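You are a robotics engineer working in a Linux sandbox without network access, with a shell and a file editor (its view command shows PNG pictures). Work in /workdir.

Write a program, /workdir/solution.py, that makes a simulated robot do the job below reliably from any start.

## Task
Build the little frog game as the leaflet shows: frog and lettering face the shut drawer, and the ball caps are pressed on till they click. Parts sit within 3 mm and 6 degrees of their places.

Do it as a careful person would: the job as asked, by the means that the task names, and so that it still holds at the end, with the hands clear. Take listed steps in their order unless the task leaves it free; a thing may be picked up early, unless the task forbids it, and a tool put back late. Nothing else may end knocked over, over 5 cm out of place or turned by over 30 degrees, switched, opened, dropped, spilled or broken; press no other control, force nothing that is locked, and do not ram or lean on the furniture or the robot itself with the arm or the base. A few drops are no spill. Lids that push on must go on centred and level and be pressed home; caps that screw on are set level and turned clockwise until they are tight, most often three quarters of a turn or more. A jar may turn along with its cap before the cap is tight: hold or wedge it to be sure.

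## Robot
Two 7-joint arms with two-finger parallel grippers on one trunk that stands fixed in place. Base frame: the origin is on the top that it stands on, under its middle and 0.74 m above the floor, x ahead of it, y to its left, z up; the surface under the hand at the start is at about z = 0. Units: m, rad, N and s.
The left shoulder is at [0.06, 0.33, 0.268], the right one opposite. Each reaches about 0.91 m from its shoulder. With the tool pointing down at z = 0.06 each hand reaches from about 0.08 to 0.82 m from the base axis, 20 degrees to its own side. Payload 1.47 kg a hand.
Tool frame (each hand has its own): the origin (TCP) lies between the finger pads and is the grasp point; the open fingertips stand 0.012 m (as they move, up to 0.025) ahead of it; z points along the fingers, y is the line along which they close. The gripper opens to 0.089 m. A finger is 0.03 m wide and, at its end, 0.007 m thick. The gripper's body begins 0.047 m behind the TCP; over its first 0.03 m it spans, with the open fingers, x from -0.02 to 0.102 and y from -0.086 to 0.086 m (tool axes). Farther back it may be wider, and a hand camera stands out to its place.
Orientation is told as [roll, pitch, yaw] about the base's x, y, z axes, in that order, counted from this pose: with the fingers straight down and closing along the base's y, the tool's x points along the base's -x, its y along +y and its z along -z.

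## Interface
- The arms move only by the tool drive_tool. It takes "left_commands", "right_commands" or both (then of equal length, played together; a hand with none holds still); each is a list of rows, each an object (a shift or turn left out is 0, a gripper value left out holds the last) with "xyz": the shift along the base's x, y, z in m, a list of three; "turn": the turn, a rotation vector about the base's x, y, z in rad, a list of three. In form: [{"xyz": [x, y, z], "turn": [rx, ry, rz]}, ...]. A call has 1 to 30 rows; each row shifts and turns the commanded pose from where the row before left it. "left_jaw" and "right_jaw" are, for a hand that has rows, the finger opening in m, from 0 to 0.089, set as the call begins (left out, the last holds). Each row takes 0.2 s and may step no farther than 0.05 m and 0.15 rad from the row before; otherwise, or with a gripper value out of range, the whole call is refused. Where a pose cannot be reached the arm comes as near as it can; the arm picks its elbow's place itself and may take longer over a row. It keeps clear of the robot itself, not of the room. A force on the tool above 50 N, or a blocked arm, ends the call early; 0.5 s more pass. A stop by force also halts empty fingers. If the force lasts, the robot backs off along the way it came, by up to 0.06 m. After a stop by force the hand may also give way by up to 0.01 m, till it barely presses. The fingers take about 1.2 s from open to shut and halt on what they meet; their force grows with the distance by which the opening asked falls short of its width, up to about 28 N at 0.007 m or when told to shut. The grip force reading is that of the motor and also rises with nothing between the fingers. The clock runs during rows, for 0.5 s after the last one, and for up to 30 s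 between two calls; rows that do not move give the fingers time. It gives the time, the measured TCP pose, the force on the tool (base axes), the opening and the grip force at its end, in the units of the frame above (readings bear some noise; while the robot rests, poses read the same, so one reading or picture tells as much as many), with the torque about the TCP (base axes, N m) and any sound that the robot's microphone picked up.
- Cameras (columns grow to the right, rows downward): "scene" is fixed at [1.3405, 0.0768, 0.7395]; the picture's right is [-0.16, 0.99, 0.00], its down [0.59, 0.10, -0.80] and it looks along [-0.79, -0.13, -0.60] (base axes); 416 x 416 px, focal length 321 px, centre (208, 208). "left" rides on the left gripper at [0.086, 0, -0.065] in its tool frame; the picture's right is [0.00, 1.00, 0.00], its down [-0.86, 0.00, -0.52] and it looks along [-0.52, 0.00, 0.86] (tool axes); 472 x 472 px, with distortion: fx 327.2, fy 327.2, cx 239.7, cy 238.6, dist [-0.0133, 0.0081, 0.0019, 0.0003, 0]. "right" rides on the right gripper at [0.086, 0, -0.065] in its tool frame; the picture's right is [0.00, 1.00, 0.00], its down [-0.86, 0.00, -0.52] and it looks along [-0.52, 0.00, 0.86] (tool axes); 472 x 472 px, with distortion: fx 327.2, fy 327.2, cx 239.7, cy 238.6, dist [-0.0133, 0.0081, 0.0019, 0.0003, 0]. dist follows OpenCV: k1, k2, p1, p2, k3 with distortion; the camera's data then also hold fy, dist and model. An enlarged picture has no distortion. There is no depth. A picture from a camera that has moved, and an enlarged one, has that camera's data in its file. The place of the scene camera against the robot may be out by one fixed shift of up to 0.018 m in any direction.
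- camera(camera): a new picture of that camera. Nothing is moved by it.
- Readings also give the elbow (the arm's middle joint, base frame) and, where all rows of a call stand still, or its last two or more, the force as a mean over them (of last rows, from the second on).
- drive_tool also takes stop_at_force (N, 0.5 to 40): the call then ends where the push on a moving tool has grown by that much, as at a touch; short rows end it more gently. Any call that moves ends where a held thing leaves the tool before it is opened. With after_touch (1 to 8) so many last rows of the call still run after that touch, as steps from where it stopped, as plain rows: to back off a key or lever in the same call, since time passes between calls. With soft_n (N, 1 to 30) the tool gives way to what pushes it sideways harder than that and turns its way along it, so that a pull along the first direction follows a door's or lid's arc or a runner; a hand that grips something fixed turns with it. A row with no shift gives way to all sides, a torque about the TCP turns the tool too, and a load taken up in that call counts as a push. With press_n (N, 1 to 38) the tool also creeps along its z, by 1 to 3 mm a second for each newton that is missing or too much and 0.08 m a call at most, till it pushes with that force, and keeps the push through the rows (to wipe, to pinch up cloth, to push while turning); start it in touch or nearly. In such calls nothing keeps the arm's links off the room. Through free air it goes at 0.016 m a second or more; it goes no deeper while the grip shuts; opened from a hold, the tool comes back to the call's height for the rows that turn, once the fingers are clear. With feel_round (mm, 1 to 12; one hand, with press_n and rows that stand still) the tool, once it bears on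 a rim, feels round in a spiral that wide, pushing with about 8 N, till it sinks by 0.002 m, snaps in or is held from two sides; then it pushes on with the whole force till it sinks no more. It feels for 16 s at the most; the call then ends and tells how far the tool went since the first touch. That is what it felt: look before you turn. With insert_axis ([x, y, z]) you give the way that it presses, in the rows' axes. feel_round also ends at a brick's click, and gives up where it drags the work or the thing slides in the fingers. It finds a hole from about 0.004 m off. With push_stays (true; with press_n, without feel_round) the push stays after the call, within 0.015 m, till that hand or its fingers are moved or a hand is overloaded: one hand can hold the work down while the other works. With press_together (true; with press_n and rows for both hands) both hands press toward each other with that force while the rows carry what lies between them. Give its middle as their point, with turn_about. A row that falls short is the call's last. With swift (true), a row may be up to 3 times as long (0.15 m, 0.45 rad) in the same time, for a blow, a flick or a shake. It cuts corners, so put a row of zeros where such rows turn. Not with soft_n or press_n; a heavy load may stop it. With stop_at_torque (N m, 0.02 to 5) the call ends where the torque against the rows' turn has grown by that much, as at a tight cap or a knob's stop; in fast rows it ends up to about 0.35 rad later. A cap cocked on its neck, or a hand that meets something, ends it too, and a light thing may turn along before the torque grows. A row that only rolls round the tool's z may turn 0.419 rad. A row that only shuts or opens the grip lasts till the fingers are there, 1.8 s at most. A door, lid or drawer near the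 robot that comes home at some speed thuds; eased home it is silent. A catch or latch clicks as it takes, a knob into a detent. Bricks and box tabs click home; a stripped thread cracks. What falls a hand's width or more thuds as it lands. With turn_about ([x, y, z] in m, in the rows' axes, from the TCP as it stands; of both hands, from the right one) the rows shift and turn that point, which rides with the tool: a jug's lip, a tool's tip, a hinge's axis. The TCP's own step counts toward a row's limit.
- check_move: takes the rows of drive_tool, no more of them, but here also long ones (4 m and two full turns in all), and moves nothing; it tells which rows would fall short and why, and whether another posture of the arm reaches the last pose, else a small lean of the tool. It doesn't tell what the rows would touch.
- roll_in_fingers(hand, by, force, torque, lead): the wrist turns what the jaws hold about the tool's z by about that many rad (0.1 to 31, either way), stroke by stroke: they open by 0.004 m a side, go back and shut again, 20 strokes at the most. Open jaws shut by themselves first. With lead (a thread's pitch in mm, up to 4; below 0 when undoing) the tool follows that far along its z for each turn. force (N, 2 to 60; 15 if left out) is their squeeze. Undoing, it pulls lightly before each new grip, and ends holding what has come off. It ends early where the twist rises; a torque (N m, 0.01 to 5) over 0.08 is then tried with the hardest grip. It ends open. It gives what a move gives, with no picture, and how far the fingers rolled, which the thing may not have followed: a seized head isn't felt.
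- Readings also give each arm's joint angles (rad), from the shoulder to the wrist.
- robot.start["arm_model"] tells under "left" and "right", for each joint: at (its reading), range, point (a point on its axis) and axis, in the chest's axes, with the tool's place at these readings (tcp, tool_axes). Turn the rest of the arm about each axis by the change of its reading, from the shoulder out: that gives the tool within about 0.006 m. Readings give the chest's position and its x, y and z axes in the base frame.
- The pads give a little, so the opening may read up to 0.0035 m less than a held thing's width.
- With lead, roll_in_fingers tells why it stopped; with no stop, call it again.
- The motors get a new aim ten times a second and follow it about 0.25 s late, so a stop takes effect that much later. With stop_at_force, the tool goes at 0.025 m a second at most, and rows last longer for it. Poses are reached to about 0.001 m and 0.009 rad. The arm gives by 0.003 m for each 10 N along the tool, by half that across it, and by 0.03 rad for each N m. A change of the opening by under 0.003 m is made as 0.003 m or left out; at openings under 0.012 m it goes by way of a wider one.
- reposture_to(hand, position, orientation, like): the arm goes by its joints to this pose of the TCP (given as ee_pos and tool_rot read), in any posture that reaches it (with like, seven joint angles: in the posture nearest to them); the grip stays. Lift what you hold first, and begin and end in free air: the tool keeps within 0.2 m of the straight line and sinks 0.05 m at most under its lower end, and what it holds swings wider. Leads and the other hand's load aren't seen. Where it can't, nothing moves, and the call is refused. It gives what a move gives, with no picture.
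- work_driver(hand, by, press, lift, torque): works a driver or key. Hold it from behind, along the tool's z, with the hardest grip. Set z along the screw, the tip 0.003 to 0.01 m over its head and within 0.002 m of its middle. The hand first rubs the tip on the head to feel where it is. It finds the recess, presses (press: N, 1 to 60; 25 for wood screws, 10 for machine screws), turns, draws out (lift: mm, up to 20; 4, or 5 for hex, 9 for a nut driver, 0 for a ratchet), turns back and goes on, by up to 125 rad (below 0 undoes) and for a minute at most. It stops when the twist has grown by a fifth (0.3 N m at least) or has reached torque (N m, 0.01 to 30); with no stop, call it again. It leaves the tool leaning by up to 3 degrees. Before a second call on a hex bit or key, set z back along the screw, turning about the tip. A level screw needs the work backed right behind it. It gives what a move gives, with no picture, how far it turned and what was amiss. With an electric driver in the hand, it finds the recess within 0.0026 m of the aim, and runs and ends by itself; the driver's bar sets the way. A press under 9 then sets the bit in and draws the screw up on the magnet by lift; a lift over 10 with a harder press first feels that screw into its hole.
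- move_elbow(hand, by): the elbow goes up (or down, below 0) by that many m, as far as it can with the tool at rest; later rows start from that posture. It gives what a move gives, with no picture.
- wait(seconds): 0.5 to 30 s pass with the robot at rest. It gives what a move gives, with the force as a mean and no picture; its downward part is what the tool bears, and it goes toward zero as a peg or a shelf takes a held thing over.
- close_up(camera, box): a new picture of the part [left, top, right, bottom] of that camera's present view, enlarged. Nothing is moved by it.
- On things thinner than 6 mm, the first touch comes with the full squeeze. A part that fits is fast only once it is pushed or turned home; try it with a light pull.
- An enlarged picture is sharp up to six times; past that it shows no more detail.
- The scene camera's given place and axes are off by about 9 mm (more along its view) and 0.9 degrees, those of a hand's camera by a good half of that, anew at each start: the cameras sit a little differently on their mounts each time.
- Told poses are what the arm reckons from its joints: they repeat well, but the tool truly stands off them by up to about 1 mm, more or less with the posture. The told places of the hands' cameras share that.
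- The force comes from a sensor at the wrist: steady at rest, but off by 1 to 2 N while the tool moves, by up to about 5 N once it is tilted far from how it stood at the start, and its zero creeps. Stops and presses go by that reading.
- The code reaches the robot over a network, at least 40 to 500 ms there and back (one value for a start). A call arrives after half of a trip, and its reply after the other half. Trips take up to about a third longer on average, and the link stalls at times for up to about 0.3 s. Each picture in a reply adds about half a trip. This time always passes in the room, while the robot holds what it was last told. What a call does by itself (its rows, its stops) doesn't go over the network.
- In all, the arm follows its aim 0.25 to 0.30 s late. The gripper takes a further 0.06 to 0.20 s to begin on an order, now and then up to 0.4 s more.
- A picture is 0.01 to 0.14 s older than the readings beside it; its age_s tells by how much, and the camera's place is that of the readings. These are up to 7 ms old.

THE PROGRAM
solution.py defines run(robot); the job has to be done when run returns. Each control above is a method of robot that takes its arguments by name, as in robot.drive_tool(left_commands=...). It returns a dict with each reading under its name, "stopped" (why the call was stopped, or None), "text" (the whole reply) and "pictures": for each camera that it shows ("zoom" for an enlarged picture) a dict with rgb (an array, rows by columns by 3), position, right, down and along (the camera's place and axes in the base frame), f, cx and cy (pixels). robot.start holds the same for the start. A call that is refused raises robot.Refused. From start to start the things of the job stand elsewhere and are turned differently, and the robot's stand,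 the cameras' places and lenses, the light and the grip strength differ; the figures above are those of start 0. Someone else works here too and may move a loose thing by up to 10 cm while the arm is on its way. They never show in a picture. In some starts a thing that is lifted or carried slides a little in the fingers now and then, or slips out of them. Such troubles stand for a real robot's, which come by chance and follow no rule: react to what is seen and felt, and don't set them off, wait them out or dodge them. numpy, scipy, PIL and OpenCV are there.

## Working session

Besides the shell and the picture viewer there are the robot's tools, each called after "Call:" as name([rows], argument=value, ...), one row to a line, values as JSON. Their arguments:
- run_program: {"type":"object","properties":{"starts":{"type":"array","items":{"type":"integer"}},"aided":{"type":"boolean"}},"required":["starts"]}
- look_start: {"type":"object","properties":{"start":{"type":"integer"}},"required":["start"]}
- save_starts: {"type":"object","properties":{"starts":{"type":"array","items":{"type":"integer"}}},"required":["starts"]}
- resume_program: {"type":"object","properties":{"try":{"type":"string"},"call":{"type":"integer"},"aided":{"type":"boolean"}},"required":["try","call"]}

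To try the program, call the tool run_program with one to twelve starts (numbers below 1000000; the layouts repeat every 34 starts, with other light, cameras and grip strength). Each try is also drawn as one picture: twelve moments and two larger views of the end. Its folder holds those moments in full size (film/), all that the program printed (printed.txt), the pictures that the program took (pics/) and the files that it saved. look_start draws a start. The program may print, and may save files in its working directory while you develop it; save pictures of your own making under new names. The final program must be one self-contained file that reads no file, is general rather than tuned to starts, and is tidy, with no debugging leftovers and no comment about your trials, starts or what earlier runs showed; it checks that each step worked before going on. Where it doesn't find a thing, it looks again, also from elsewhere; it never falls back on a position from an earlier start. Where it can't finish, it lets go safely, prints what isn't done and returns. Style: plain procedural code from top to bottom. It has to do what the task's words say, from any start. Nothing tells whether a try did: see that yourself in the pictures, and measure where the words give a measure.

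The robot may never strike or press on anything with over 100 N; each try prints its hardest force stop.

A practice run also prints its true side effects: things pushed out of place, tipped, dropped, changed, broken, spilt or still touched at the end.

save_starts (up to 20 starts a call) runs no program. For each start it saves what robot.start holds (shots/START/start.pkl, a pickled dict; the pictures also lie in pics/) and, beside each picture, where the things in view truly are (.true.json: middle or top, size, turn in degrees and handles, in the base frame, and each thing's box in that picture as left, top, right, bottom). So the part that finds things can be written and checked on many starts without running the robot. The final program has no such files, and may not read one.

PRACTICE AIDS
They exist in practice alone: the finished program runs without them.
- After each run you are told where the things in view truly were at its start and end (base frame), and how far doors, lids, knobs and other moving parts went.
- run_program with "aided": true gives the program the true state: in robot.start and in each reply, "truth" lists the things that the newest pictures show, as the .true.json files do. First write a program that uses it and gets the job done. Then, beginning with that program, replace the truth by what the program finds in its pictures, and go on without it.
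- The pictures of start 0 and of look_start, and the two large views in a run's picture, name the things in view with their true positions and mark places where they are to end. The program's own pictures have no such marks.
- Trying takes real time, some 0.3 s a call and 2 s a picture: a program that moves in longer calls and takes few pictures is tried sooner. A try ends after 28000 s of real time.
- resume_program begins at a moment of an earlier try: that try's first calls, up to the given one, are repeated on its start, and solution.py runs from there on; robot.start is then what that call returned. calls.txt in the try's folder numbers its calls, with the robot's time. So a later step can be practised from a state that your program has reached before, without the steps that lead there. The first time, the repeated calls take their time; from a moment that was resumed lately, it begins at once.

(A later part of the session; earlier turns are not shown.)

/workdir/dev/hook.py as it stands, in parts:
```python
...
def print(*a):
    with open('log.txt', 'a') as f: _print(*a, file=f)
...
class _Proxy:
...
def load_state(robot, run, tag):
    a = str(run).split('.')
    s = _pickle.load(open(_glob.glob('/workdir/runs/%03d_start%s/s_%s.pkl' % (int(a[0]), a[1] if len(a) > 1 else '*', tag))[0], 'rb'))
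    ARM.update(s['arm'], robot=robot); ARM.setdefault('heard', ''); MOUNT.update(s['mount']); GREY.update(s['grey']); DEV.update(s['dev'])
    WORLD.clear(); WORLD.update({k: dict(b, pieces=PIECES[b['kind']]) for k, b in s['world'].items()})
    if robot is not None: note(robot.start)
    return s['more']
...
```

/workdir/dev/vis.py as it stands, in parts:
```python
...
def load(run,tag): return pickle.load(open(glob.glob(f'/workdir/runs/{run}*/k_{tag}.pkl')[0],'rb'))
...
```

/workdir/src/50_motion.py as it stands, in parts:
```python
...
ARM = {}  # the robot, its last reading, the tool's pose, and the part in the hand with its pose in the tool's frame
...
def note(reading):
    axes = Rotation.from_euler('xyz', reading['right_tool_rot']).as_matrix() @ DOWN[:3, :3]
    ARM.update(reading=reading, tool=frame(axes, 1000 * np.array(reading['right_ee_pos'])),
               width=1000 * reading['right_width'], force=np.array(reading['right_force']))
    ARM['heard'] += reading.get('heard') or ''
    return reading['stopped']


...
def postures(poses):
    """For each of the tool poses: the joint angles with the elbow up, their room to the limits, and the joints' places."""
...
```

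```bash
cd /workdir; for f in dev/hook.py dev/full.py dev/build.py dev/sum.py dev/slides.py dev/lg.sh dev/views.py dev/off.py dev/t.py; do echo "#### $f"; cat $f; done; ls dev; ls runs | tail -30; nproc; free -g
```

```text
#### dev/hook.py
# ---- development hooks
import pickle as _pickle, time as _time, glob as _glob, traceback as _tb
np.set_printoptions(precision=1, suppress=True, linewidth=200)
_print = print
def print(*a):
    with open('log.txt', 'a') as f: _print(*a, file=f)
DEV = dict(calls=0, views=0, truth=None, quiet=False)
def six(T): return np.r_[T[:3,3], Rotation.from_matrix(T[:3,:3]).as_rotvec()/DEG]
_KIND={'game case':'case','score drawer':'drawer','frog':'frog','ball cap':'cap','mill wheel':'wheel','mill post':'post','bridge':'bridge','back board':'back','side board':'side','leaflet':'leaflet'}
def true_body(t):
    k=_KIND[t['name']];c=1000*np.array(t['centre']);T=flat(c[0],c[1],t['yaw']*DEG,c[2])
    if k=='leaflet': return body_of(k,flat(c[0],c[1],t['yaw']*DEG)@shift(0,-96.5,0))
    if k=='cap' and t['tilt']>45: T=T@spin(PI/2*Y_AXIS)
    co=corners_of(body_of(k,np.eye(4)));m=(co.min(0)+co.max(0))/2
    if k=='case': m[2]=88.5
    return body_of(k,T@shift(*-m))
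class _Proxy:
    def __init__(s, robot): s._r = robot; s.start = robot.start; s.Refused = robot.Refused
    def __getattr__(s, name):
        f = getattr(s._r, name)
        def call(**kw):
            DEV['calls'] += 1
            r = f(**kw)
            if r.get('truth'): DEV['truth'] = r['truth']
            if name in ('camera', 'close_up'): return r
            extra = [l for l in r['text'].split('\n') if l.split(':')[0] not in r and 'joints allow' not in l and l.strip()]
            opts = {k: (round(v, 4) if isinstance(v, float) else v) for k, v in kw.items() if 'commands' not in k and k not in ('position', 'orientation', 'like')}
            print('   #%d %.0fs %s' % (DEV['calls'], r['time_s'], name[:5]), len(kw.get('right_commands', [])), opts or '', 1000*np.array(r['right_ee_pos']), 'F', np.array(r['right_force']),
                  'w %.1f' % (1000*r['right_width']), 'j', np.array(r['right_joint angles'])[[2, 6]], (r['stopped'] or '')[:95], extra or '', 'HEARD ' + r['heard'] if r.get('heard') else '')
            return r
        return call
_look = look
def look(camera='right', middle=None, radius=None):
    DEV['truth'] = None
    v = _look(camera, middle, radius); DEV['views'] += 1; v['n'] = DEV['views']
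    _pickle.dump(dict(view={k: (x if k != 'rgb' else x.astype(np.float16)) for k, x in v.items() if k not in ('masks', 'screens')}, joints=ARM['reading']['right_joint angles'], tool=ARM['tool'], width=ARM['width'], truth=DEV['truth'], grey=dict(GREY), mount=dict(MOUNT),
        world={k: _lean(b) for k, b in WORLD.items()}, held=ARM['held'], hold=ARM['hold'], call=DEV['calls']), open('v_%03d.pkl' % DEV['views'], 'wb'))
    print('   #%d view %d %s' % (DEV['calls'], DEV['views'], camera))
    return v
def _lean(b): return {k: x for k, x in b.items() if k not in ('matches', 'pieces')}
def save_state(tag, **more):
    print('=== STATE', tag, 'call', DEV['calls'])
    arm = {k: x for k, x in ARM.items() if k not in ('robot', 'reading')}
    _pickle.dump(dict(arm=arm, world={k: _lean(b) for k, b in WORLD.items()}, mount=MOUNT, grey=GREY, dev=dict(DEV), more=more), open('s_%s.pkl' % tag, 'wb'))
def load_state(robot, run, tag):
    a = str(run).split('.')
    s = _pickle.load(open(_glob.glob('/workdir/runs/%03d_start%s/s_%s.pkl' % (int(a[0]), a[1] if len(a) > 1 else '*', tag))[0], 'rb'))
    ARM.update(s['arm'], robot=robot); ARM.setdefault('heard', ''); MOUNT.update(s['mount']); GREY.update(s['grey']); DEV.update(s['dev'])
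    WORLD.clear(); WORLD.update({k: dict(b, pieces=PIECES[b['kind']]) for k, b in s['world'].items()})
    if robot is not None: note(robot.start)
    return s['more']
def trace(*a): print('  *', *[round(float(x), 2) if isinstance(x, float) else x for x in a])
def truth(kind):
    look()
    return [(np.array(t['centre'])*1000, t['yaw'], t.get('tilt')) for t in DEV['truth'] or [] if _KIND[t['name']] == kind]
def load_view(robot, run, tag, n):
    load_state(robot, run, tag); a = str(run).split('.')
    d = _pickle.load(open('/workdir/runs/%03d_start%s/v_%03d.pkl' % (int(a[0]), a[1], n), 'rb'))
    WORLD.clear(); WORLD.update({k: dict(b, pieces=PIECES[b['kind']]) for k, b in d['world'].items()})
    ARM.update(held=d['held'], hold=d['hold']); DEV.update(calls=d['call'], views=n)
    if d['held']: ARM.update(grasp=dict(hold=d['hold'], width=d['width'], jaw=d['width'] + 14, cost=0), origin=dict(WORLD[d['held']]))
#### dev/full.py
_fit_part, _run = fit_part, run
DEV['sweeps'] = 0
def fit_part(name):
    save_state(name.replace(' ', ''))
    try: _fit_part(name)
    except Failed as e:
        trace('GAVE UP', name, e, truth(WORLD[name]['kind'])); _print('gave up', name)
def run(robot):
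    try: _run(_Proxy(robot))
    except Exception: print(_tb.format_exc()); _print('EXC', _tb.format_exc()[-200:])
    print('=== END')
_find_again = find_again
def find_again(name):
    trace('AGAIN', name); save_state('again%d' % DEV['calls']); old = WORLD[name]['pose']; _find_again(name); trace('AGAIN found', name, six(inv(old) @ WORLD[name]['pose']))
#### dev/build.py
import glob,sys
s=''.join(open(f).read() for f in sorted(glob.glob('/workdir/src/[0-9]*.py')))
for f in sys.argv[1:]: s+='\n\n'+open('/workdir/dev/'+f+'.py').read()
compile(s,'solution.py','exec');open('/workdir/solution.py','w').write(s);print(len(s.split('\n')),'lines')
#### dev/sum.py
import sys,glob,re
# sum.py RUN[.START]: the troubles of runs
for a in sys.argv[1:]:
    p=a.split('.')
    for d in sorted(glob.glob('/workdir/runs/%03d_start%s'%(int(p[0]),p[1] if len(p)>1 else '*')),key=lambda d:int(d.split('start')[1])):
        L=open(d+'/log.txt').read().split('\n');print('#####',d.split('/')[-1]);part='';call=''
        for l in L:
            m=re.match(r'\s+#(\d+)',l);call=m.group(1) if m else call
            if l.startswith('=== STATE') and 'again' not in l: part=l.split()[2]
            if re.search(r'TROUBLE|GAVE UP|Error|Failed|left the tool|\* lane|AGAIN|RETRY|blocked|HEARD (?!snap)',l) or re.match(r'  \* seated \S+( \d)? (?!None)[a-z]',l): print(' ',part,'#'+call,l.strip()[:200])
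#### dev/slides.py
import sys,glob,re
import numpy as np
for a in sys.argv[1:]:
  for d in sorted(glob.glob('/workdir/runs/%03d_start*'%int(a)),key=lambda d:int(d.split('start')[1])):
    L=open(d+'/log.txt').read().split('\n');out=[];g=None;first=False;holds=[];t0=0;t=0
    def flush():
        global holds,first
        if holds and first:
            b=holds[0]
            for h,bar in zip(holds[1:],(.08,.15)):
                if h[0]>b[0]+bar:b=h
            v=b[1]
            big=np.linalg.norm(v[:3])>2.5 or np.linalg.norm(v[3:])>3 or b[0]<.5
            out.append('%s%s'%(g,(' **s%.2f %s'%(b[0],v)) if big else ''));first=False
        holds=[]
    for l in L:
        m=re.match(r'\s+#(\d+) (\d+)s',l)
        if m: t=int(m.group(2))
        if "'right_jaw': 0.0}" in l: t0=t
        m=re.match(r'  \* grasp (\S+( \d)?) -?[\d.]+ \[',l)
        if m: flush();g=m.group(1).replace(' ','');first=True
        m=re.match(r'  \* hold \d+ \d ([\d.]+) \[(.*)\]',l)
        if m: holds.append((float(m.group(1)),np.array(m.group(2).split(),float)))
        elif holds: flush()
        if 'left the tool' in l and '#' in l: out.append('%s DROP after %ds'%(g,t-t0));first=False
    print('#',d.split('/')[-1],'; '.join(out))
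#### dev/lg.sh
#!/bin/bash
# lg.sh RUN.START from to : log lines between two calls, shortened
d=$(ls -d /workdir/runs/$(printf %03d ${1%.*})_start${1#*.})
awk -v a=$2 -v b=$3 '{ if (match($0,/^ +#[0-9]+/)) { n=substr($1,2)+0 } if (n>=a && n<=b) print }' $d/log.txt | grep -v "^ *#[0-9]* [0-9]*s drive 1  \[" | sed "s/'stop_at_force'/sf/; s/'right_jaw'/jaw/; s/ (right hand)//; s/the force on the tool changed.*/FORCE/; s/; the commanded.*//; s/  */ /g; s/\[ /[/g" | grep -v "${4:-ZZZZ}" | cut -c1-170
#### dev/views.py
exec(open('/workdir/dev/off.py').read())
# views.py RUN cols size n n n ... (a-b ranges) : saved views with the world model of that moment drawn if size ends in m
run=sys.argv[1];cols=int(sys.argv[2]);model=sys.argv[3].endswith('m');size=int(sys.argv[3].rstrip('m'));ns=[]
for a in sys.argv[4:]: ns+=list(range(int(a.split('-')[0]),int(a.split('-')[-1])+1))
ims=[]
for n in ns:
    v=vload(run,n,True);bs=[]
    if model:
        bs=[b for k,b in WORLD.items() if k!=ARM['held'] and k!='robot']
        if ARM['held']: bs.append(dict(WORLD[ARM['held']],pose=ARM['tool']@ARM['hold']))
    ims.append(draw(v,bs,size=size,txt='%d #%d'%(n,v['d']['call'])))
sheet(ims,cols)
#### dev/off.py
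"""offline helpers: exec src into this namespace"""
import glob,pickle,sys,time,json
for _f in sorted(glob.glob('/workdir/src/[0-9]*.py')): exec(compile(open(_f).read(),_f,'exec'))
np.set_printoptions(precision=2,suppress=True,linewidth=170)
def kload(run,tag):
    P=pickle.load(open(glob.glob(f'/workdir/runs/{run}*/k_{tag}.pkl')[0],'rb'));h=P['hand'];r=P['reading']
    hh=h if h!='scene' else 'right'
    T=frame(Rotation.from_euler('xyz',r[hh+'_tool_rot']).as_matrix()@np.diag([-1.,1,-1]),1000*np.array(r[hh+'_ee_pos']))
    if h not in GREY: GREY[h]=table_grey(pickle.load(open('/workdir/shots/0/start.pkl','rb'))['pictures'][h]);MOUNT.setdefault(h,np.eye(4))
    return view_of(P,h,hand_body(T,r[hh+'_width']*1000))
def draw(view,bodies,others=[],size=520,txt='',found=True):
    k=size/view['size'];im=cv2.resize((255*(view['rgb'][:,:,::-1]/255)**.75).astype(np.uint8),(size,size),interpolation=cv2.INTER_CUBIC)
    for b in bodies:
        p,n,c=outline(dict(view,screens=[s for s in view['screens'] if 'kind' not in s]),b,[o for o in others+bodies if o is not b])
        for q in (project(view,carry(b['pose'],p))+.5)*k-.5: cv2.circle(im,tuple((q*16).astype(int)),20,(255,0,255),-1,cv2.LINE_AA,4)
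        for m in b.get('matches',[]):
            if m['view'] is view and found:
                for q in (m['pixels']+.5)*k-.5: cv2.circle(im,tuple((q*16).astype(int)),12,(255,255,0),-1,cv2.LINE_AA,4)
    cv2.putText(im,txt,(4,14),0,.5,(0,255,255),1);return im
def sheet(ims,cols,f='/tmp/a.png'):
    h=max(i.shape[0] for i in ims);w=max(i.shape[1] for i in ims)
    ims=[np.pad(i,((0,h-i.shape[0]),(0,w-i.shape[1]),(0,0))) for i in ims]
    while len(ims)%cols: ims.append(np.zeros_like(ims[0]))
    cv2.imwrite(f,np.vstack([np.hstack(ims[i:i+cols]) for i in range(0,len(ims),cols)]))
def six(T): return np.r_[T[:3,3],Rotation.from_matrix(T[:3,:3]).as_rotvec()/DEG]
def ortho(view,T,lim,px=520,grid=5):
    """view re-projected on the x-y plane of T"""
    a0,a1,b0,b1=lim;s=max(a1-a0,b1-b0)/px
    A,B=np.meshgrid(np.arange(a0,a1,s),np.arange(b1,b0,-s))
    im=sample(view['rgb'],project(view,carry(T,np.dstack([A,B,0*A]))))[:,:,::-1]
    im=(255*(im/255.)**.6).astype(np.uint8).copy();o=im.copy()
    for k in np.arange(np.ceil(a0/grid)*grid,a1,grid):
        x=int(round((k-a0)/s));cv2.line(o,(x,0),(x,9999),(255,255,0),1);[cv2.putText(i,'%g'%k,(x+2,12),0,0.38,(255,0,255),1) for i in(im,o)]
    for k in np.arange(np.ceil(b0/grid)*grid,b1,grid):
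        y=int(round((b1-k)/s));cv2.line(o,(0,y),(9999,y),(255,255,0),1);[cv2.putText(i,'%g'%k,(2,y-2),0,0.38,(255,0,255),1) for i in(im,o)]
    return cv2.addWeighted(im,0.75,o,0.25,0)
XZ=spin(PI/2*X_AXIS); YZ=spin(PI/2*Z_AXIS)@XZ
def rundir(run):
    a=str(run).split('.');return glob.glob('/workdir/runs/%03d_start%s'%(int(a[0]),a[1] if len(a)>1 else '*'))[0]
def startof(run): return int(rundir(run).split('start')[1])
class FakeRobot:
    def __init__(s,n): s.start=pickle.load(open(f'/workdir/shots/{n}/start.pkl','rb'))
KIND={'game case':'case','score drawer':'drawer','frog':'frog','ball cap':'cap','mill wheel':'wheel','mill post':'post','bridge':'bridge','back board':'back','side board':'side','leaflet':'leaflet'}
def true_body(t):
    k=KIND[t['name']];c=1000*np.array(t['centre']);T=flat(c[0],c[1],t['yaw']*DEG,c[2])
    if k=='leaflet': return body_of(k,flat(c[0],c[1],t['yaw']*DEG)@shift(0,-96.5,0))
    if k=='cap' and t['tilt']>45: T=T@spin(PI/2*Y_AXIS)
    co=corners_of(body_of(k,np.eye(4)));m=(co.min(0)+co.max(0))/2
    if k=='case': m[2]=88.5
    return body_of(k,T@shift(*-m))
def truth_of(n):
    return [true_body(t) for t in json.load(open(f'/workdir/shots/{n%34}/pics/000_scene.true.json'))['things']]
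def vload(run,n,state=False):
    d=pickle.load(open(rundir(run)+f'/v_{n:03d}.pkl','rb'));v=d['view'];v['rgb']=v['rgb'].astype(np.float32)
    GREY.update(d['grey'])
    if state:
        MOUNT.update(d['mount']);WORLD.clear();WORLD.update({k:body_of(*b) if type(b) is tuple else dict(b,pieces=PIECES[b['kind']]) for k,b in d['world'].items()});ARM.update(held=d['held'],hold=d['hold'],tool=d['tool'],width=d['width'])
    v['masks']=colour_masks(np.log(v['rgb']+4)-GREY[v['camera']]);v['screens']=[hand_body(d['tool'],d['width'])];v['d']=d
    if v['camera']=='scene' and 'joints' in d:
        if 'start' not in ARM: ARM['start']=FakeRobot(0).start
        v['screens'].append(arm_body(forward([d['joints']])[2][0],d['tool']))
    if d['held']: v['screens'].append(body_of(d['held'].split()[0],d['tool']@d['hold']))
    return v
def sload(run,tag):
    s=pickle.load(open(rundir(run)+f'/s_{tag}.pkl','rb'))
    ARM.update(s['arm']);MOUNT.update(s['mount']);GREY.update(s['grey']);WORLD.clear();WORLD.update({k:dict(b,pieces=PIECES[b['kind']]) for k,b in s['world'].items()});return s['more']
def nviews(run): return len(glob.glob(rundir(run)+'/v_*.pkl'))
SYM={'cap':360,'wheel':180,'post':180,'bridge':180}
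def errs(tr):
    o=[]
    for k,b in WORLD.items():
        c=[t for t in tr if t['kind']==b['kind']]
        if not c: continue
        t=min(c,key=lambda t:norm(extent(t)[0]-extent(b)[0]));d=norm(extent(t)[0]-extent(b)[0])
        ax=2 if b['kind']=='cap' else 0
        a=(np.arctan2(*b['pose'][1::-1,ax])-np.arctan2(*t['pose'][1::-1,ax]))/DEG;m=SYM.get(b['kind'],360);a=(a+m/2)%m-m/2
        o.append('%s %.0f/%.0f'%(k,d,a)+('(%.2f)'%b['merit'] if 'merit' in b else '')+(' !!!' if d>8 or abs(a)>12 else ''))
    return '  '.join(o)+' missing %s'%[p for p in PARTS if p not in WORLD]
def world_from_truth(n):
    begin(FakeRobot(n))
    for b in truth_of(n):
        k=b['kind'];name=k if k in('case','leaflet') else new_name(k)
        if k=='cap': b['pose']=b['pose']@spin(PI*Z_AXIS) if b['pose'][2,0]<0 else b['pose']
        if k in('cap','wheel','frog','drawer'): b['pose'][2,3]-=corners_of(b)[:,2].min()
        WORLD[name]=b
    WORLD['board rack']=body_of('board rack',WORLD['back']['pose']@inv(SLOTS['board rack'][0][1]))
    WORLD['peg rack']=body_of('peg rack',WORLD['post 1']['pose']@inv(SLOTS['peg rack'][0][1]))
#### dev/t.py
def run(robot):
    load_view(_Proxy(robot),'27.9','cap1',65)
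    T0=ARM['tool'].copy()
    drive([shift(-1.5,0,-7) @ T0], pace=10, stop_at_force=3)
    drive([shift(-1.5,0,-25) @ T0], pace=2, stop_at_force=4)
    for f in (12,20,28,36,38):
        stay(8,press_n=f,insert_axis=[0,0,-1])
    print(truth('cap'))
    drive([shift(z=10) @ ARM['tool']], pace=1, stop_at_force=5)
    let_go(39)
    drive([shift(z=60) @ ARM['tool']])
    for k in range(2):
        print(ARM['reading']['right_joint angles'], postures([ARM['tool']])[0][0], ARM['reading']['right_elbow'])
        note(ARM['robot'].move_elbow(hand='right', by=0.2))
    print(ARM['reading']['right_joint angles'], ARM['reading']['right_elbow'], ARM['reading']['text'][-300:])
build.py
deckfit.py
full.py
hook.py
lanes.py
lay.py
lg.sh
mont.py
off.py
og.py
shape.py
slides.py
sum.py
survey_lib.py
t.py
views.py
vis.py
019_start11
019_start2
019_start3
019_start5
019_start7
019_start8
020_start0
021_start0
022_start0
023_start0
024_start0
025_start11
025_start8
026_start8
027_start0
027_start1
027_start10
027_start11
027_start12
027_start2
027_start3
027_start4
027_start5
027_start6
027_start7
027_start9
028_start0
029_start0
030_start9
031_start9
2
               total        used        free      shared  buff/cache   available
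Mem:               3           0           3           0           0           3
Swap:              0           0           0
```

```bash
cd /workdir; cp -r src /tmp/src_v1; mkdir -p backup; cp -r src backup/src_v1; ls runs/027_start0 | head -20; ls runs/027_start0/film; tail -5 runs/027_start0/printed.txt
```

```text
calls.txt
film
film.png
log.txt
pics
printed.txt
s_back.pkl
s_bridge1.pkl
s_bridge2.pkl
s_cap1.pkl
s_cap2.pkl
s_drawer.pkl
s_frog.pkl
s_post1.pkl
s_post2.pkl
s_side1.pkl
s_side2.pkl
s_wheel.pkl
solution.py
v_001.pkl
00_0s.png
01_35s.png
02_77s.png
03_111s.png
04_146s.png
05_192s.png
06_253s.png
07_323s.png
08_407s.png
09_506s.png
10_627s.png
11_769s.png
```

View /workdir/start0/pics/000_scene.png

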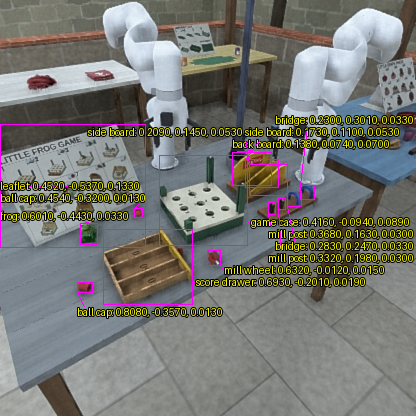

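```bash
cd /workdir; cat > /tmp/j3.py <<'E'
import glob,re,numpy as np,pickle
rows=[]
for d in sorted(glob.glob('/workdir/runs/027_start*')):
    last=None;mx=0;n=0;big=[]
    for l in open(d+'/log.txt'):
        m=re.match(r'\s+#(\d+) (\d+)s drive (\d+) .*?\[\s*([-\d.]+)\s+([-\d.]+)\s+([-\d.]+)\s*\] F.* j \[\s*([-\d.]+)\s+([-\d.]+)',l)
        if m:
            j=float(m.group(7))
            if last is not None:
                rows.append((abs(last),abs(j)-abs(last),int(m.group(3))))
                if abs(last)<.35 and abs(j)>.7: big.append((m.group(1),last,j,m.group(3),m.group(4),m.group(5)))
            last=j;mx=max(mx,abs(j))
    print(d[-8:],mx,big[:4])
r=np.array(rows);s=r[(r[:,0]<.35)&(r[:,2]>5)]
print(len(s),np.quantile(s[:,1],[.5,.9,.97,.99,1]))
v=pickle.load(open('/workdir/runs/027_start0/v_010.pkl','rb'));print(v['view']['size'],v['view']['f'])
E
python /tmp/j3.py; grep -h "left the tool" runs/027_start*/log.txt runs/025_start8/log.txt | cut -c1-230
```

```text
7_start0 0.6 []
7_start1 1.2 []
_start10 1.8 [('114', -0.1, -0.9, '20', '308.4', '-610.')]
_start11 1.9 [('77', 0.3, 0.8, '29', '470.', '-94.9'), ('266', -0.0, -0.9, '9', '499.1', '-376.7')]
_start12 1.0 []
7_start2 1.4 []
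7_start3 0.5 []
7_start4 2.6 []
7_start5 1.4 [('208', 0.3, 0.9, '30', '522.5', '-17.2')]
7_start6 2.2 [('251', -0.1, -1.1, '13', '507.8', '-403.5')]
7_start7 2.1 []
7_start9 2.0 []
414 [0.  0.3 0.4 0.6 1. ]
472 324.7
   #269 792s drive 30  [ 641.6 -354.   259.5] F [ 0.7 -0.5 -1.1] w 0.0 j [-0.2  1. ] stopped in row 14 (right hand): the held thing left the tool; the commanded pose is now the mea  HEARD thud
  * TROUBLE the hand did not arrive (stopped in row 14 (right hand): the held thing left the tool; the commanded pose is now the measured one)
   #293 856s drive 30  [ 462.8 -205.7  273.3] F [ 1.5 -0.5 -1.2] w 0.0 j [ 0.3 -0.3] stopped in row 15 (right hand): the held thing left the tool; the commanded pose is now the mea  HEARD thud
  * TROUBLE the hand did not arrive (stopped in row 15 (right hand): the held thing left the tool; the commanded pose is now the measured one)
   #114 335s drive 1 {'stop_at_force': 15} [285.2 246.8  95.9] F [-0.1  0.  -0.6] w 0.0 j [1.  0.8] stopped in row 1 (right hand): the held thing left the tool; the commanded pose is now the meas  
   #446 1192s drive 5 {'stop_at_force': 10} [ 527.8 -250.7   52.5] F [-0.8 -0.8 -0.3] w 0.0 j [-0.   0.1] stopped in row 5 (right hand): the held thing left the tool; the commanded pose is now the meas  
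  * GAVE UP cap 1 the hand did not arrive (stopped in row 5 (right hand): the held thing left the tool; the commanded pose is now the measured one) [(array([ 390., -275.,   13.]), -90.0, 90), (array([ 556., -211.,   13.]), 108.0, 
   #149 411s drive 11  [367.9 162.4 233. ] F [-0.5  0.  -0.2] w 0.0 j [1.1 0.6] stopped in row 5 (right hand): the held thing left the tool; the commanded pose is now the meas  
  * TROUBLE the hand did not arrive (stopped in row 5 (right hand): the held thing left the tool; the commanded pose is now the measured one)
   #338 892s drive 19  [ 570.8 -303.9  248.6] F [-0.6  0.1  0. ] w 0.0 j [-0.3  1.8] stopped in row 19 (right hand): the held thing left the tool; the commanded pose is now the mea  HEARD thud
  * TROUBLE the hand did not arrive (stopped in row 19 (right hand): the held thing left the tool; the commanded pose is now the measured one)
   #315 744s drive 30  [ 674.2 -174.2  258.5] F [ 0.3 -1.  -0.2] w 0.0 j [-0.6 -1.6] stopped in row 13 (right hand): the held thing left the tool; the commanded pose is now the mea  HEARD thud, thud
  * TROUBLE the hand did not arrive (stopped in row 13 (right hand): the held thing left the tool; the commanded pose is now the measured one)
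   #62 157s drive 30  [ 390.8 -370.8  226. ] F [ 0.  -0.3 -0.5] w 15.5 j [-0.2  1.6] stopped in row 6 (right hand): the held thing left the tool; the commanded pose is now the meas  HEARD thud
  * TROUBLE the hand did not arrive (stopped in row 6 (right hand): the held thing left the tool; the commanded pose is now the measured one)
<run_path>.Failed: the hand did not arrive (stopped in row 6 (right hand): the held thing left the tool; the commanded pose is now the measured one)
```

```bash
cd /workdir; grep -E "j \[ *-?(1\.[5-9]|2\.)" runs/027_start11/log.txt | cut -c1-130 | awk 'NR%6==1' | head; grep STATE runs/027_start11/log.txt | tr '\n' ' '
cat > dev/t.py <<'E'
def run(robot):
    load_state(_Proxy(robot),'27.11','frog')
    def show(): print(np.round(ARM['reading']['right_joint angles'],2).tolist(), ARM['reading']['right_elbow'], 'nominal', postures([ARM['tool']])[2][0][3], ARM['reading']['text'][:100].replace('\n',' '))
    show()
    for k in range(4):
        try: note(ARM['robot'].move_elbow(hand='right', by=0.3))
        except robot.Refused as e: print('refused', e)
        show()
E
python dev/build.py hook t
```

```text
   #267 735s drive 5 {'stop_at_force': 10, 'right_jaw': 0.039} [ 495.8 -377.5  124.7] F [0.2 0.4 0.4] w 38.9 j [-1.5 -1.8] stopped
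=== STATE drawer call 26 === STATE frog call 69 === STATE bridge1 call 85 === STATE bridge2 call 102 === STATE post1 call 120 === STATE post2 call 137 === STATE wheel call 153 === STATE back call 170 === STATE side1 call 190 === STATE side2 call 206 === STATE cap1 call 222 === STATE again225 call 225 === STATE cap2 call 265 1746 lines
```

```bash
cd /workdir; dev/lg.sh 27.11 262 272 "hold\|view" | cut -c1-150; dev/lg.sh 27.6 250 262 "hold\|view" | cut -c1-150
```

```text
 #262 720s drive 2 {sf: 3} [346.5 -171.4 228.9] F [0. -0.1 0.8] w 0.0 j [-0. 0.] stopped in row 2: FORCE
 * touch 1.67
 #263 723s drive 7 {'press_n': 9} [346.7 -171.4 227.7] F [-3.8 -2.1 10. ] w 0.0 j [-0. 0.] HEARD snap
 * pressed 9 0.47
 #264 724s drive 4 [345.4 -171.4 268.3] F [0.2 0.3 0. ] w 0.0 j [-0. 0.] 
 * refit case right 0.74 34 [0.2 0.6 -0. 0. -0. 0.1]
 * confirm cap 1 0.96 [-0.2 -0.3 -0. -0. -0. 0. ]
 * seated cap 1 None
=== STATE cap2 call 265
 * grasp cap 2 1.67 [19. 0. 27.1 -166.3 -0. 68.9] 39
 #266 729s drive 9 {jaw: 0.039} [499.1 -376.7 243.9] F [0.1 0.3 0.3] w 38.9 j [-0.9 -1.4] 
 #267 735s drive 5 {sf: 10, jaw: 0.039} [495.8 -377.5 124.7] F [0.2 0.4 0.4] w 38.9 j [-1.5 -1.8] stopped in row 4: the arm was blocked
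 * TROUBLE the hand did not arrive (stopped in row 4: the arm was blocked
 * grasp cap 2 1.67 [19. 0. 27.1 -166.3 -0. 68.9] 39
 #268 738s drive 1 {jaw: 0.039} [495.7 -378.9 81. ] F [0.3 0.3 0.4] w 38.9 j [-1.7 -1.9] 
 * confirm cap 2 0.96 0.96 [-0. 0.2 -0.9 0.7 -0. -0. ]
 #270 742s drive 3 {sf: 5} [533.8 -343. 32.6] F [0.3 0.3 0.4] w 38.9 j [-1.9 -1.9] 
 #271 744s drive 2 {jaw: 0.0} [533.6 -342.7 32.6] F [0.2 0.3 0.4] w 24.9 j [-1.9 -1.9] 
 * refit case right 0.85 103 [0.2 -0.3 -0.2 -0. -0. -0.1]
 * confirm side 2 0.95 [0. 0.5 0. 0.1 -0. -0.1]
 * seated side 2 None
=== STATE cap1 call 250
 * grasp cap 1 2.08 [20.7 0. 21.9 -155.9 -0. 90. ] 39
 #251 588s drive 13 {jaw: 0.039} [507.8 -403.5 244.6] F [-0.3 -0.3 0.5] w 38.8 j [-1.1 -1.8] 
 #252 594s drive 4 {sf: 10, jaw: 0.039} [509.2 -405.1 93.7] F [-0.3 0.1 0.7] w 38.8 j [-1. -2.3] 
 * confirm cap 1 0.95 0.97 [-0. 1.3 30.5 178.1 0. 0. ]
 * grasp cap 1 1.63 [19. 0. 27.1 -166.3 -0. 68.9] 39
 #254 602s drive 30 {jaw: 0.039} [536.3 -331.4 243.3] F [-0.4 0. 0.3] w 38.8 j [-1.4 0.8] 
 #255 604s drive 9 {jaw: 0.039} [544.7 -309. 243.5] F [-0.1 0. 0.8] w 38.8 j [-1.6 1.6] 
 #256 611s drive 5 {sf: 10, jaw: 0.039} [547.5 -309. 81. ] F [0. -0.1 0.6] w 38.8 j [-1.4 1.7] 
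 * confirm cap 1 0.95 0.97 [-0.1 0.6 -1.9 0.2 -0. 0. ]
 #258 615s drive 3 {sf: 5} [528.7 -356.4 31.2] F [0. -0.3 0.6] w 38.8 j [-1.4 1.6] 
 #259 616s drive 2 {jaw: 0.0} [528.5 -356.2 31.2] F [0.1 -0.3 0.6] w 24.8 j [-1.4 1.6] 
 #261 619s drive 1 {sf: 15} [528.5 -356.2 56.8] F [0.3 -0.3 0.5] w 24.8 j [-1.4 1.6] 
 #262 625s drive 29 [411. -250.8 255.5] F [-0.3 0.2 0.5] w 24.8 j [-2.1 0.7] 
```

Call:
resume_program(try="027_start11", call=267)

```text
start 11: the program ran to its end; ended at 742 s after 4 calls; force stops 0; side effects: none; picture: runs/032_start11/film.png
truly, at the start (base frame, m): game case middle [0.506, -0.077, 0.089], turned 92.0 degrees; back board middle [0.138, 0.074, 0.07], turned 135.0 degrees; side board middle [0.173, 0.11, 0.053], turned 135.0 degrees; side board middle [0.209, 0.145, 0.053], turned 135.0 degrees; frog middle [0.242, -0.149, 0.033], turned -101.0 degrees; mill post middle [0.368, 0.163, 0.03], turned 135.0 degrees; bridge middle [0.283, 0.247, 0.033], turned -135.0 degrees; mill post middle [0.332, 0.198, 0.03], turned 135.0 degrees; bridge middle [0.23, 0.301, 0.033], turned -135.0 degrees; mill wheel middle [0.608, -0.448, 0.015], turned -85.0 degrees; score drawer middle [0.724, -0.287, 0.019], turned 51.0 degrees; ball cap middle [0.472, -0.411, 0.013], turned -117.0 degrees; ball cap middle [0.54, -0.336, 0.013], turned -135.0 degrees; leaflet middle [0.399, -0.539, 0.133], turned 135.0 degrees
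truly, at the end (base frame, m): game case middle [0.471, -0.094, 0.089], turned 74.0 degrees; back board middle [0.376, -0.067, 0.124], turned 74.0 degrees; side board middle [0.442, -0.199, 0.107], turned 164.0 degrees; side board middle [0.502, 0.011, 0.107], turned 164.0 degrees; frog middle [0.472, -0.095, 0.091], turned 74.0 degrees; mill post middle [0.526, -0.137, 0.072], turned 74.0 degrees; bridge middle [0.451, -0.16, 0.075], turned 74.0 degrees; mill post middle [0.54, -0.087, 0.072], turned 74.0 degrees; bridge middle [0.488, -0.028, 0.075], turned 74.0 degrees; mill wheel middle [0.533, -0.112, 0.088], turned 74.0 degrees; score drawer middle [0.499, -0.103, 0.027], turned 74.0 degrees; ball cap middle [0.345, -0.173, 0.186], turned -104.0 degrees; ball cap middle [0.54, -0.336, 0.013], turned -135.0 degrees; leaflet middle [0.394, -0.542, 0.133], turned 135.0 degrees
```

```bash
cd /workdir; cat runs/032_start11/log.txt | cut -c1-260
```

```text
[1.17, -0.57, -1.49, 2.62, 0.68, 0.28, -1.83] [0.0478, -0.4918, 0.5171] nominal [ 103.5 -346.3  562. ] time_s: 735.2 left_ee_pos: [-0.3487, 0.7871, 0.5078] left_tool_rot: [-0.332, 0.211, -1.878] left_for
   #70 738s move_ 0 {'hand': 'right', 'by': 0.3} [ 496.2 -377.1  125.4] F [0.2 0.3 0.4] w 38.9 j [-0.7 -2.2]   
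[0.38, -0.03, -0.73, 2.54, 1.33, 0.72, -2.24] [0.102, -0.3509, 0.5621] nominal [ 103.6 -346.3  562. ] time_s: 737.9 left_ee_pos: [-0.3487, 0.7871, 0.5078] left_tool_rot: [-0.332, 0.211, -1.878] left_for
   #71 739s move_ 0 {'hand': 'right', 'by': 0.3} [ 496.  -377.1  125.2] F [0.1 0.2 0.5] w 38.9 j [-0.7 -2.2]   
[0.38, -0.03, -0.73, 2.54, 1.33, 0.72, -2.24] [0.102, -0.3509, 0.5621] nominal [ 103.3 -346.2  562. ] time_s: 739.2 left_ee_pos: [-0.3487, 0.7872, 0.5078] left_tool_rot: [-0.332, 0.211, -1.878] left_for
   #72 740s move_ 0 {'hand': 'right', 'by': 0.3} [ 496.  -377.1  125.2] F [0.1 0.2 0.5] w 38.9 j [-0.7 -2.2]   
[0.38, -0.03, -0.73, 2.54, 1.33, 0.72, -2.24] [0.102, -0.3509, 0.5621] nominal [ 103.4 -346.2  562. ] time_s: 740.5 left_ee_pos: [-0.3487, 0.7871, 0.5078] left_tool_rot: [-0.332, 0.211, -1.878] left_for
   #73 742s move_ 0 {'hand': 'right', 'by': 0.3} [ 496.  -377.1  125.2] F [0.1 0.3 0.4] w 38.9 j [-0.7 -2.2]   
[0.38, -0.03, -0.73, 2.54, 1.33, 0.72, -2.24] [0.102, -0.3509, 0.5621] nominal [ 103.4 -346.2  562. ] time_s: 741.7 left_ee_pos: [-0.3487, 0.7872, 0.5078] left_tool_rot: [-0.332, 0.211, -1.878] left_for
```

```bash
cd /workdir
head -14 runs/031_start9/log.txt | cut -c1-200; grep -h "drive" runs/030_start9/log.txt | head -6 | cut -c1-260; for d in runs/027_start* runs/025_start*; do awk -v d=${d#runs/} '/=== STATE/ && !/again/{p=$3} /AGAIN found/{print d, p, $0}' $d/log.txt; done | cut -c1-120
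```

```text
   #237 628s drive 1 {'stop_at_force': 3} [297.3 -31.3 199.2] F [ 0.   0.9 -0.7] w 25.0 j [ 0.8 -0.4]   
   #238 630s drive 9 {'stop_at_force': 4} [298.1 -30.9 187.8] F [-0.1  0.9  0.4] w 25.0 j [ 0.8 -0.3] stopped in row 9 (right hand): the force on the tool changed by as much as was asked; the comma  
   #239 633s drive 8 {'press_n': 12, 'insert_axis': [0, 0, -1]} [297.9 -31.2 186.6] F [-2.1 -2.6 12.8] w 25.0 j [ 0.8 -0.3]   HEARD snap
   #240 635s drive 8 {'press_n': 20, 'insert_axis': [0, 0, -1]} [298.2 -31.  182.8] F [-2.  -2.4 18.9] w 25.0 j [ 0.8 -0.3]   
   #241 638s drive 8 {'press_n': 28, 'insert_axis': [0, 0, -1]} [298.2 -31.  182.7] F [-3.3 -4.4 25.9] w 25.0 j [ 0.8 -0.3]   
   #242 641s drive 8 {'press_n': 36, 'insert_axis': [0, 0, -1]} [298.2 -30.9 182.5] F [-5.1 -7.2 36.9] w 25.0 j [ 0.8 -0.3]   
   #243 643s drive 8 {'press_n': 38, 'insert_axis': [0, 0, -1]} [298.2 -30.8 182.5] F [-5.1 -7.3 37.3] w 25.0 j [ 0.8 -0.3]   
   #244 view 66 right
[(array([ 672., -576.,   13.]), 35.0, 90), (array([311., -29., 186.]), -170.0, 0)]
   #245 645s drive 11 {'stop_at_force': 5} [298.3 -30.9 182.7] F [-0.2  0.5  2.7] w 25.0 j [ 0.8 -0.3] stopped in row 1 (right hand): the force on the tool changed by as much as was asked; the comma  
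   #246 647s drive 2 {'right_jaw': 0.039} [298.3 -30.7 182.2] F [ 0.   0.9 -0.2] w 38.7 j [ 0.8 -0.3]   
   #247 648s drive 1  [298.3 -30.7 182.2] F [ 0.1  1.1 -0.2] w 38.7 j [ 0.8 -0.3]   
   #248 651s drive 4 {'stop_at_force': 15} [244.1 -41.1 172.6] F [ 0.4  1.1 -0.2] w 38.7 j [ 0.9 -0.3]   
   #249 653s drive 2  [244.1 -41.7 230.9] F [ 0.2  0.8 -0.3] w 38.7 j [ 0.9 -0.5]   
   #237 628s drive 1 {'stop_at_force': 3} [302.3 -30.3 200. ] F [ 0.   0.8 -0.5] w 25.0 j [ 0.8 -0.4]   
   #238 629s drive 4 {'stop_at_force': 3} [302.5 -30.5 195.4] F [-0.1  0.5  0.1] w 25.0 j [ 0.8 -0.3] stopped in row 4 (right hand): the force on the tool changed by as much as was asked; the comma  
   #239 639s drive 2 {'press_n': 20, 'feel_round': 5, 'insert_axis': [0, 0, -1]} [297.4 -30.9 182.6] F [0.5 1.3 0.3] w 25.0 j [ 0.8 -0.3] stopped in row 2 (right hand): it sank and bears again, or is held from two sides; the commande  HEARD snap
   #241 642s drive 8 {'press_n': 25, 'insert_axis': [0, 0, -1]} [297.3 -30.8 182.3] F [-4.3 -6.  25.1] w 25.0 j [ 0.8 -0.2]   
   #243 645s drive 2 {'right_jaw': 0.039} [297.3 -30.8 182.3] F [-0.1  0.6 -0.1] w 38.7 j [ 0.8 -0.2]   
   #244 646s drive 1  [297.3 -30.8 182.4] F [ 0.   0.7 -0.1] w 38.7 j [ 0.8 -0.2]   
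027_start11 cap1   * AGAIN found cap 1 [-0.  85.3  1.2 23.7  0.   0. ]
027_start2 drawer   * AGAIN found frog [-58.3  19.5   0.   -0.   -0.   -4.6]
027_start2 drawer   * AGAIN found case [ 0.9 26.4 -0.5  0.  -0.  -0.1]
027_start3 cap1   * AGAIN found cap 1 [-250.2  -30.8  -56.7   33.8   -9.5  -18.5]
027_start3 cap1   * AGAIN found cap 1 [-237.8  127.4   35.6  146.3  -42.1   18.5]
027_start3 cap2   * AGAIN found cap 2 [ -0.   30.7  72.4 -12.6   0.    0. ]
027_start4 bridge1   * AGAIN found bridge 1 [   3.2   -4.8  -30.     0.2   -0.4 -180. ]
027_start5 post1   * AGAIN found post 1 [ -65.9  -28.2 -178.3    0.1   -0.3    5.1]
027_start5 post1   * AGAIN found post 1 [-0.  -0.8  0.   0.   0.  -5.3]
027_start5 post1   * AGAIN found post 1 [-18.5 228.2   0.    0.    0.  -34. ]
027_start5 cap2   * AGAIN found cap 2 [-218.4   36.8  -55.1 -173.8   -0.2   -0.4]
027_start7 cap1   * AGAIN found cap 1 [   0.    74.4  -25.3 -177.1    0.     0. ]
027_start7 cap2   * AGAIN found cap 2 [-328.5   37.6  291.3  -11.2  -17.9   -9.7]
025_start11 drawer   * AGAIN found case [ 0.1  0.9  0.2  0.  -0.   0.5]
025_start11 drawer   * AGAIN found case [ 0.2 -0.  -0.  -0.  -0.   0. ]
025_start11 drawer   * AGAIN found case [-0.2 -0.   0.   0.   0.   0. ]
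025_start11 drawer   * AGAIN found case [ 0.1 -0.1 -0.   0.  -0.  -0.1]
025_start11 drawer   * AGAIN found case [-0.1  0.1  0.   0.  -0.  -0. ]
025_start11 drawer   * AGAIN found case [ 0.1  0.  -0.  -0.   0.   0. ]
025_start11 drawer   * AGAIN found case [ 0.1  0.  -0.  -0.  -0.  -0. ]
025_start11 drawer   * AGAIN found case [-0.1  0.1 -0.   0.   0.   0. ]
025_start11 drawer   * AGAIN found case [ 0.2  0.2 -0.   0.  -0.   0. ]
025_start11 drawer   * AGAIN found case [-0.  -0.2  0.   0.  -0.  -0. ]
025_start11 drawer   * AGAIN found case [-0.2  0.1  0.1  0.   0.   0.1]
025_start11 drawer   * AGAIN found case [ 0.1 -0.1 -0.1  0.   0.  -0. ]
025_start11 drawer   * AGAIN found case [-0.  -0.1  0.  -0.  -0.  -0. ]
025_start11 drawer   * AGAIN found case [-0.1 -0.   0.   0.   0.   0. ]
025_start11 drawer   * AGAIN found case [ 0.  -0.1  0.   0.  -0.  -0. ]
025_start11 drawer   * AGAIN found case [ 0.   0.1 -0.   0.   0.  -0. ]
025_start11 drawer   * AGAIN found case [ 0.1  0.1 -0.  -0.  -0.   0. ]
025_start11 drawer   * AGAIN found case [-0.2 -0.2  0.   0.   0.  -0. ]
025_start11 drawer   * AGAIN found case [0.2 0.9 0.1 0.1 0.  0.3]
025_start11 drawer   * AGAIN found case [-0.1 -0.   0.  -0.   0.   0. ]
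025_start11 drawer   * AGAIN found case [-0.1 -0.6 -0.2 -0.  -0.  -0.3]
025_start11 drawer   * AGAIN found case [ 0.2 -0.  -0.  -0.   0.   0. ]
025_start11 drawer   * AGAIN found case [-0.1  0.   0.   0.  -0.   0. ]
025_start11 drawer   * AGAIN found case [-0.1 -0.2 -0.  -0.   0.  -0.1]
025_start11 drawer   * AGAIN found case [-0.   0.2  0.1  0.   0.   0.1]
025_start11 drawer   * AGAIN found case [ 0. -0. -0. -0. -0. -0.]
025_start11 drawer   * AGAIN found case [ 0.1  0.  -0.   0.  -0.  -0. ]
025_start11 drawer   * AGAIN found case [-0.1  0.1  0.   0.   0.   0. ]
025_start11 drawer   * AGAIN found case [0.  0.6 0.1 0.  0.  0.2]
025_start11 drawer   * AGAIN found case [ 0.1  0.2 -0.   0.  -0.   0. ]
025_start8 frog     trace('AGAIN', name); old = WORLD[name]['pose']; _find_again(name); trace('AGAIN found', name, six(i
```

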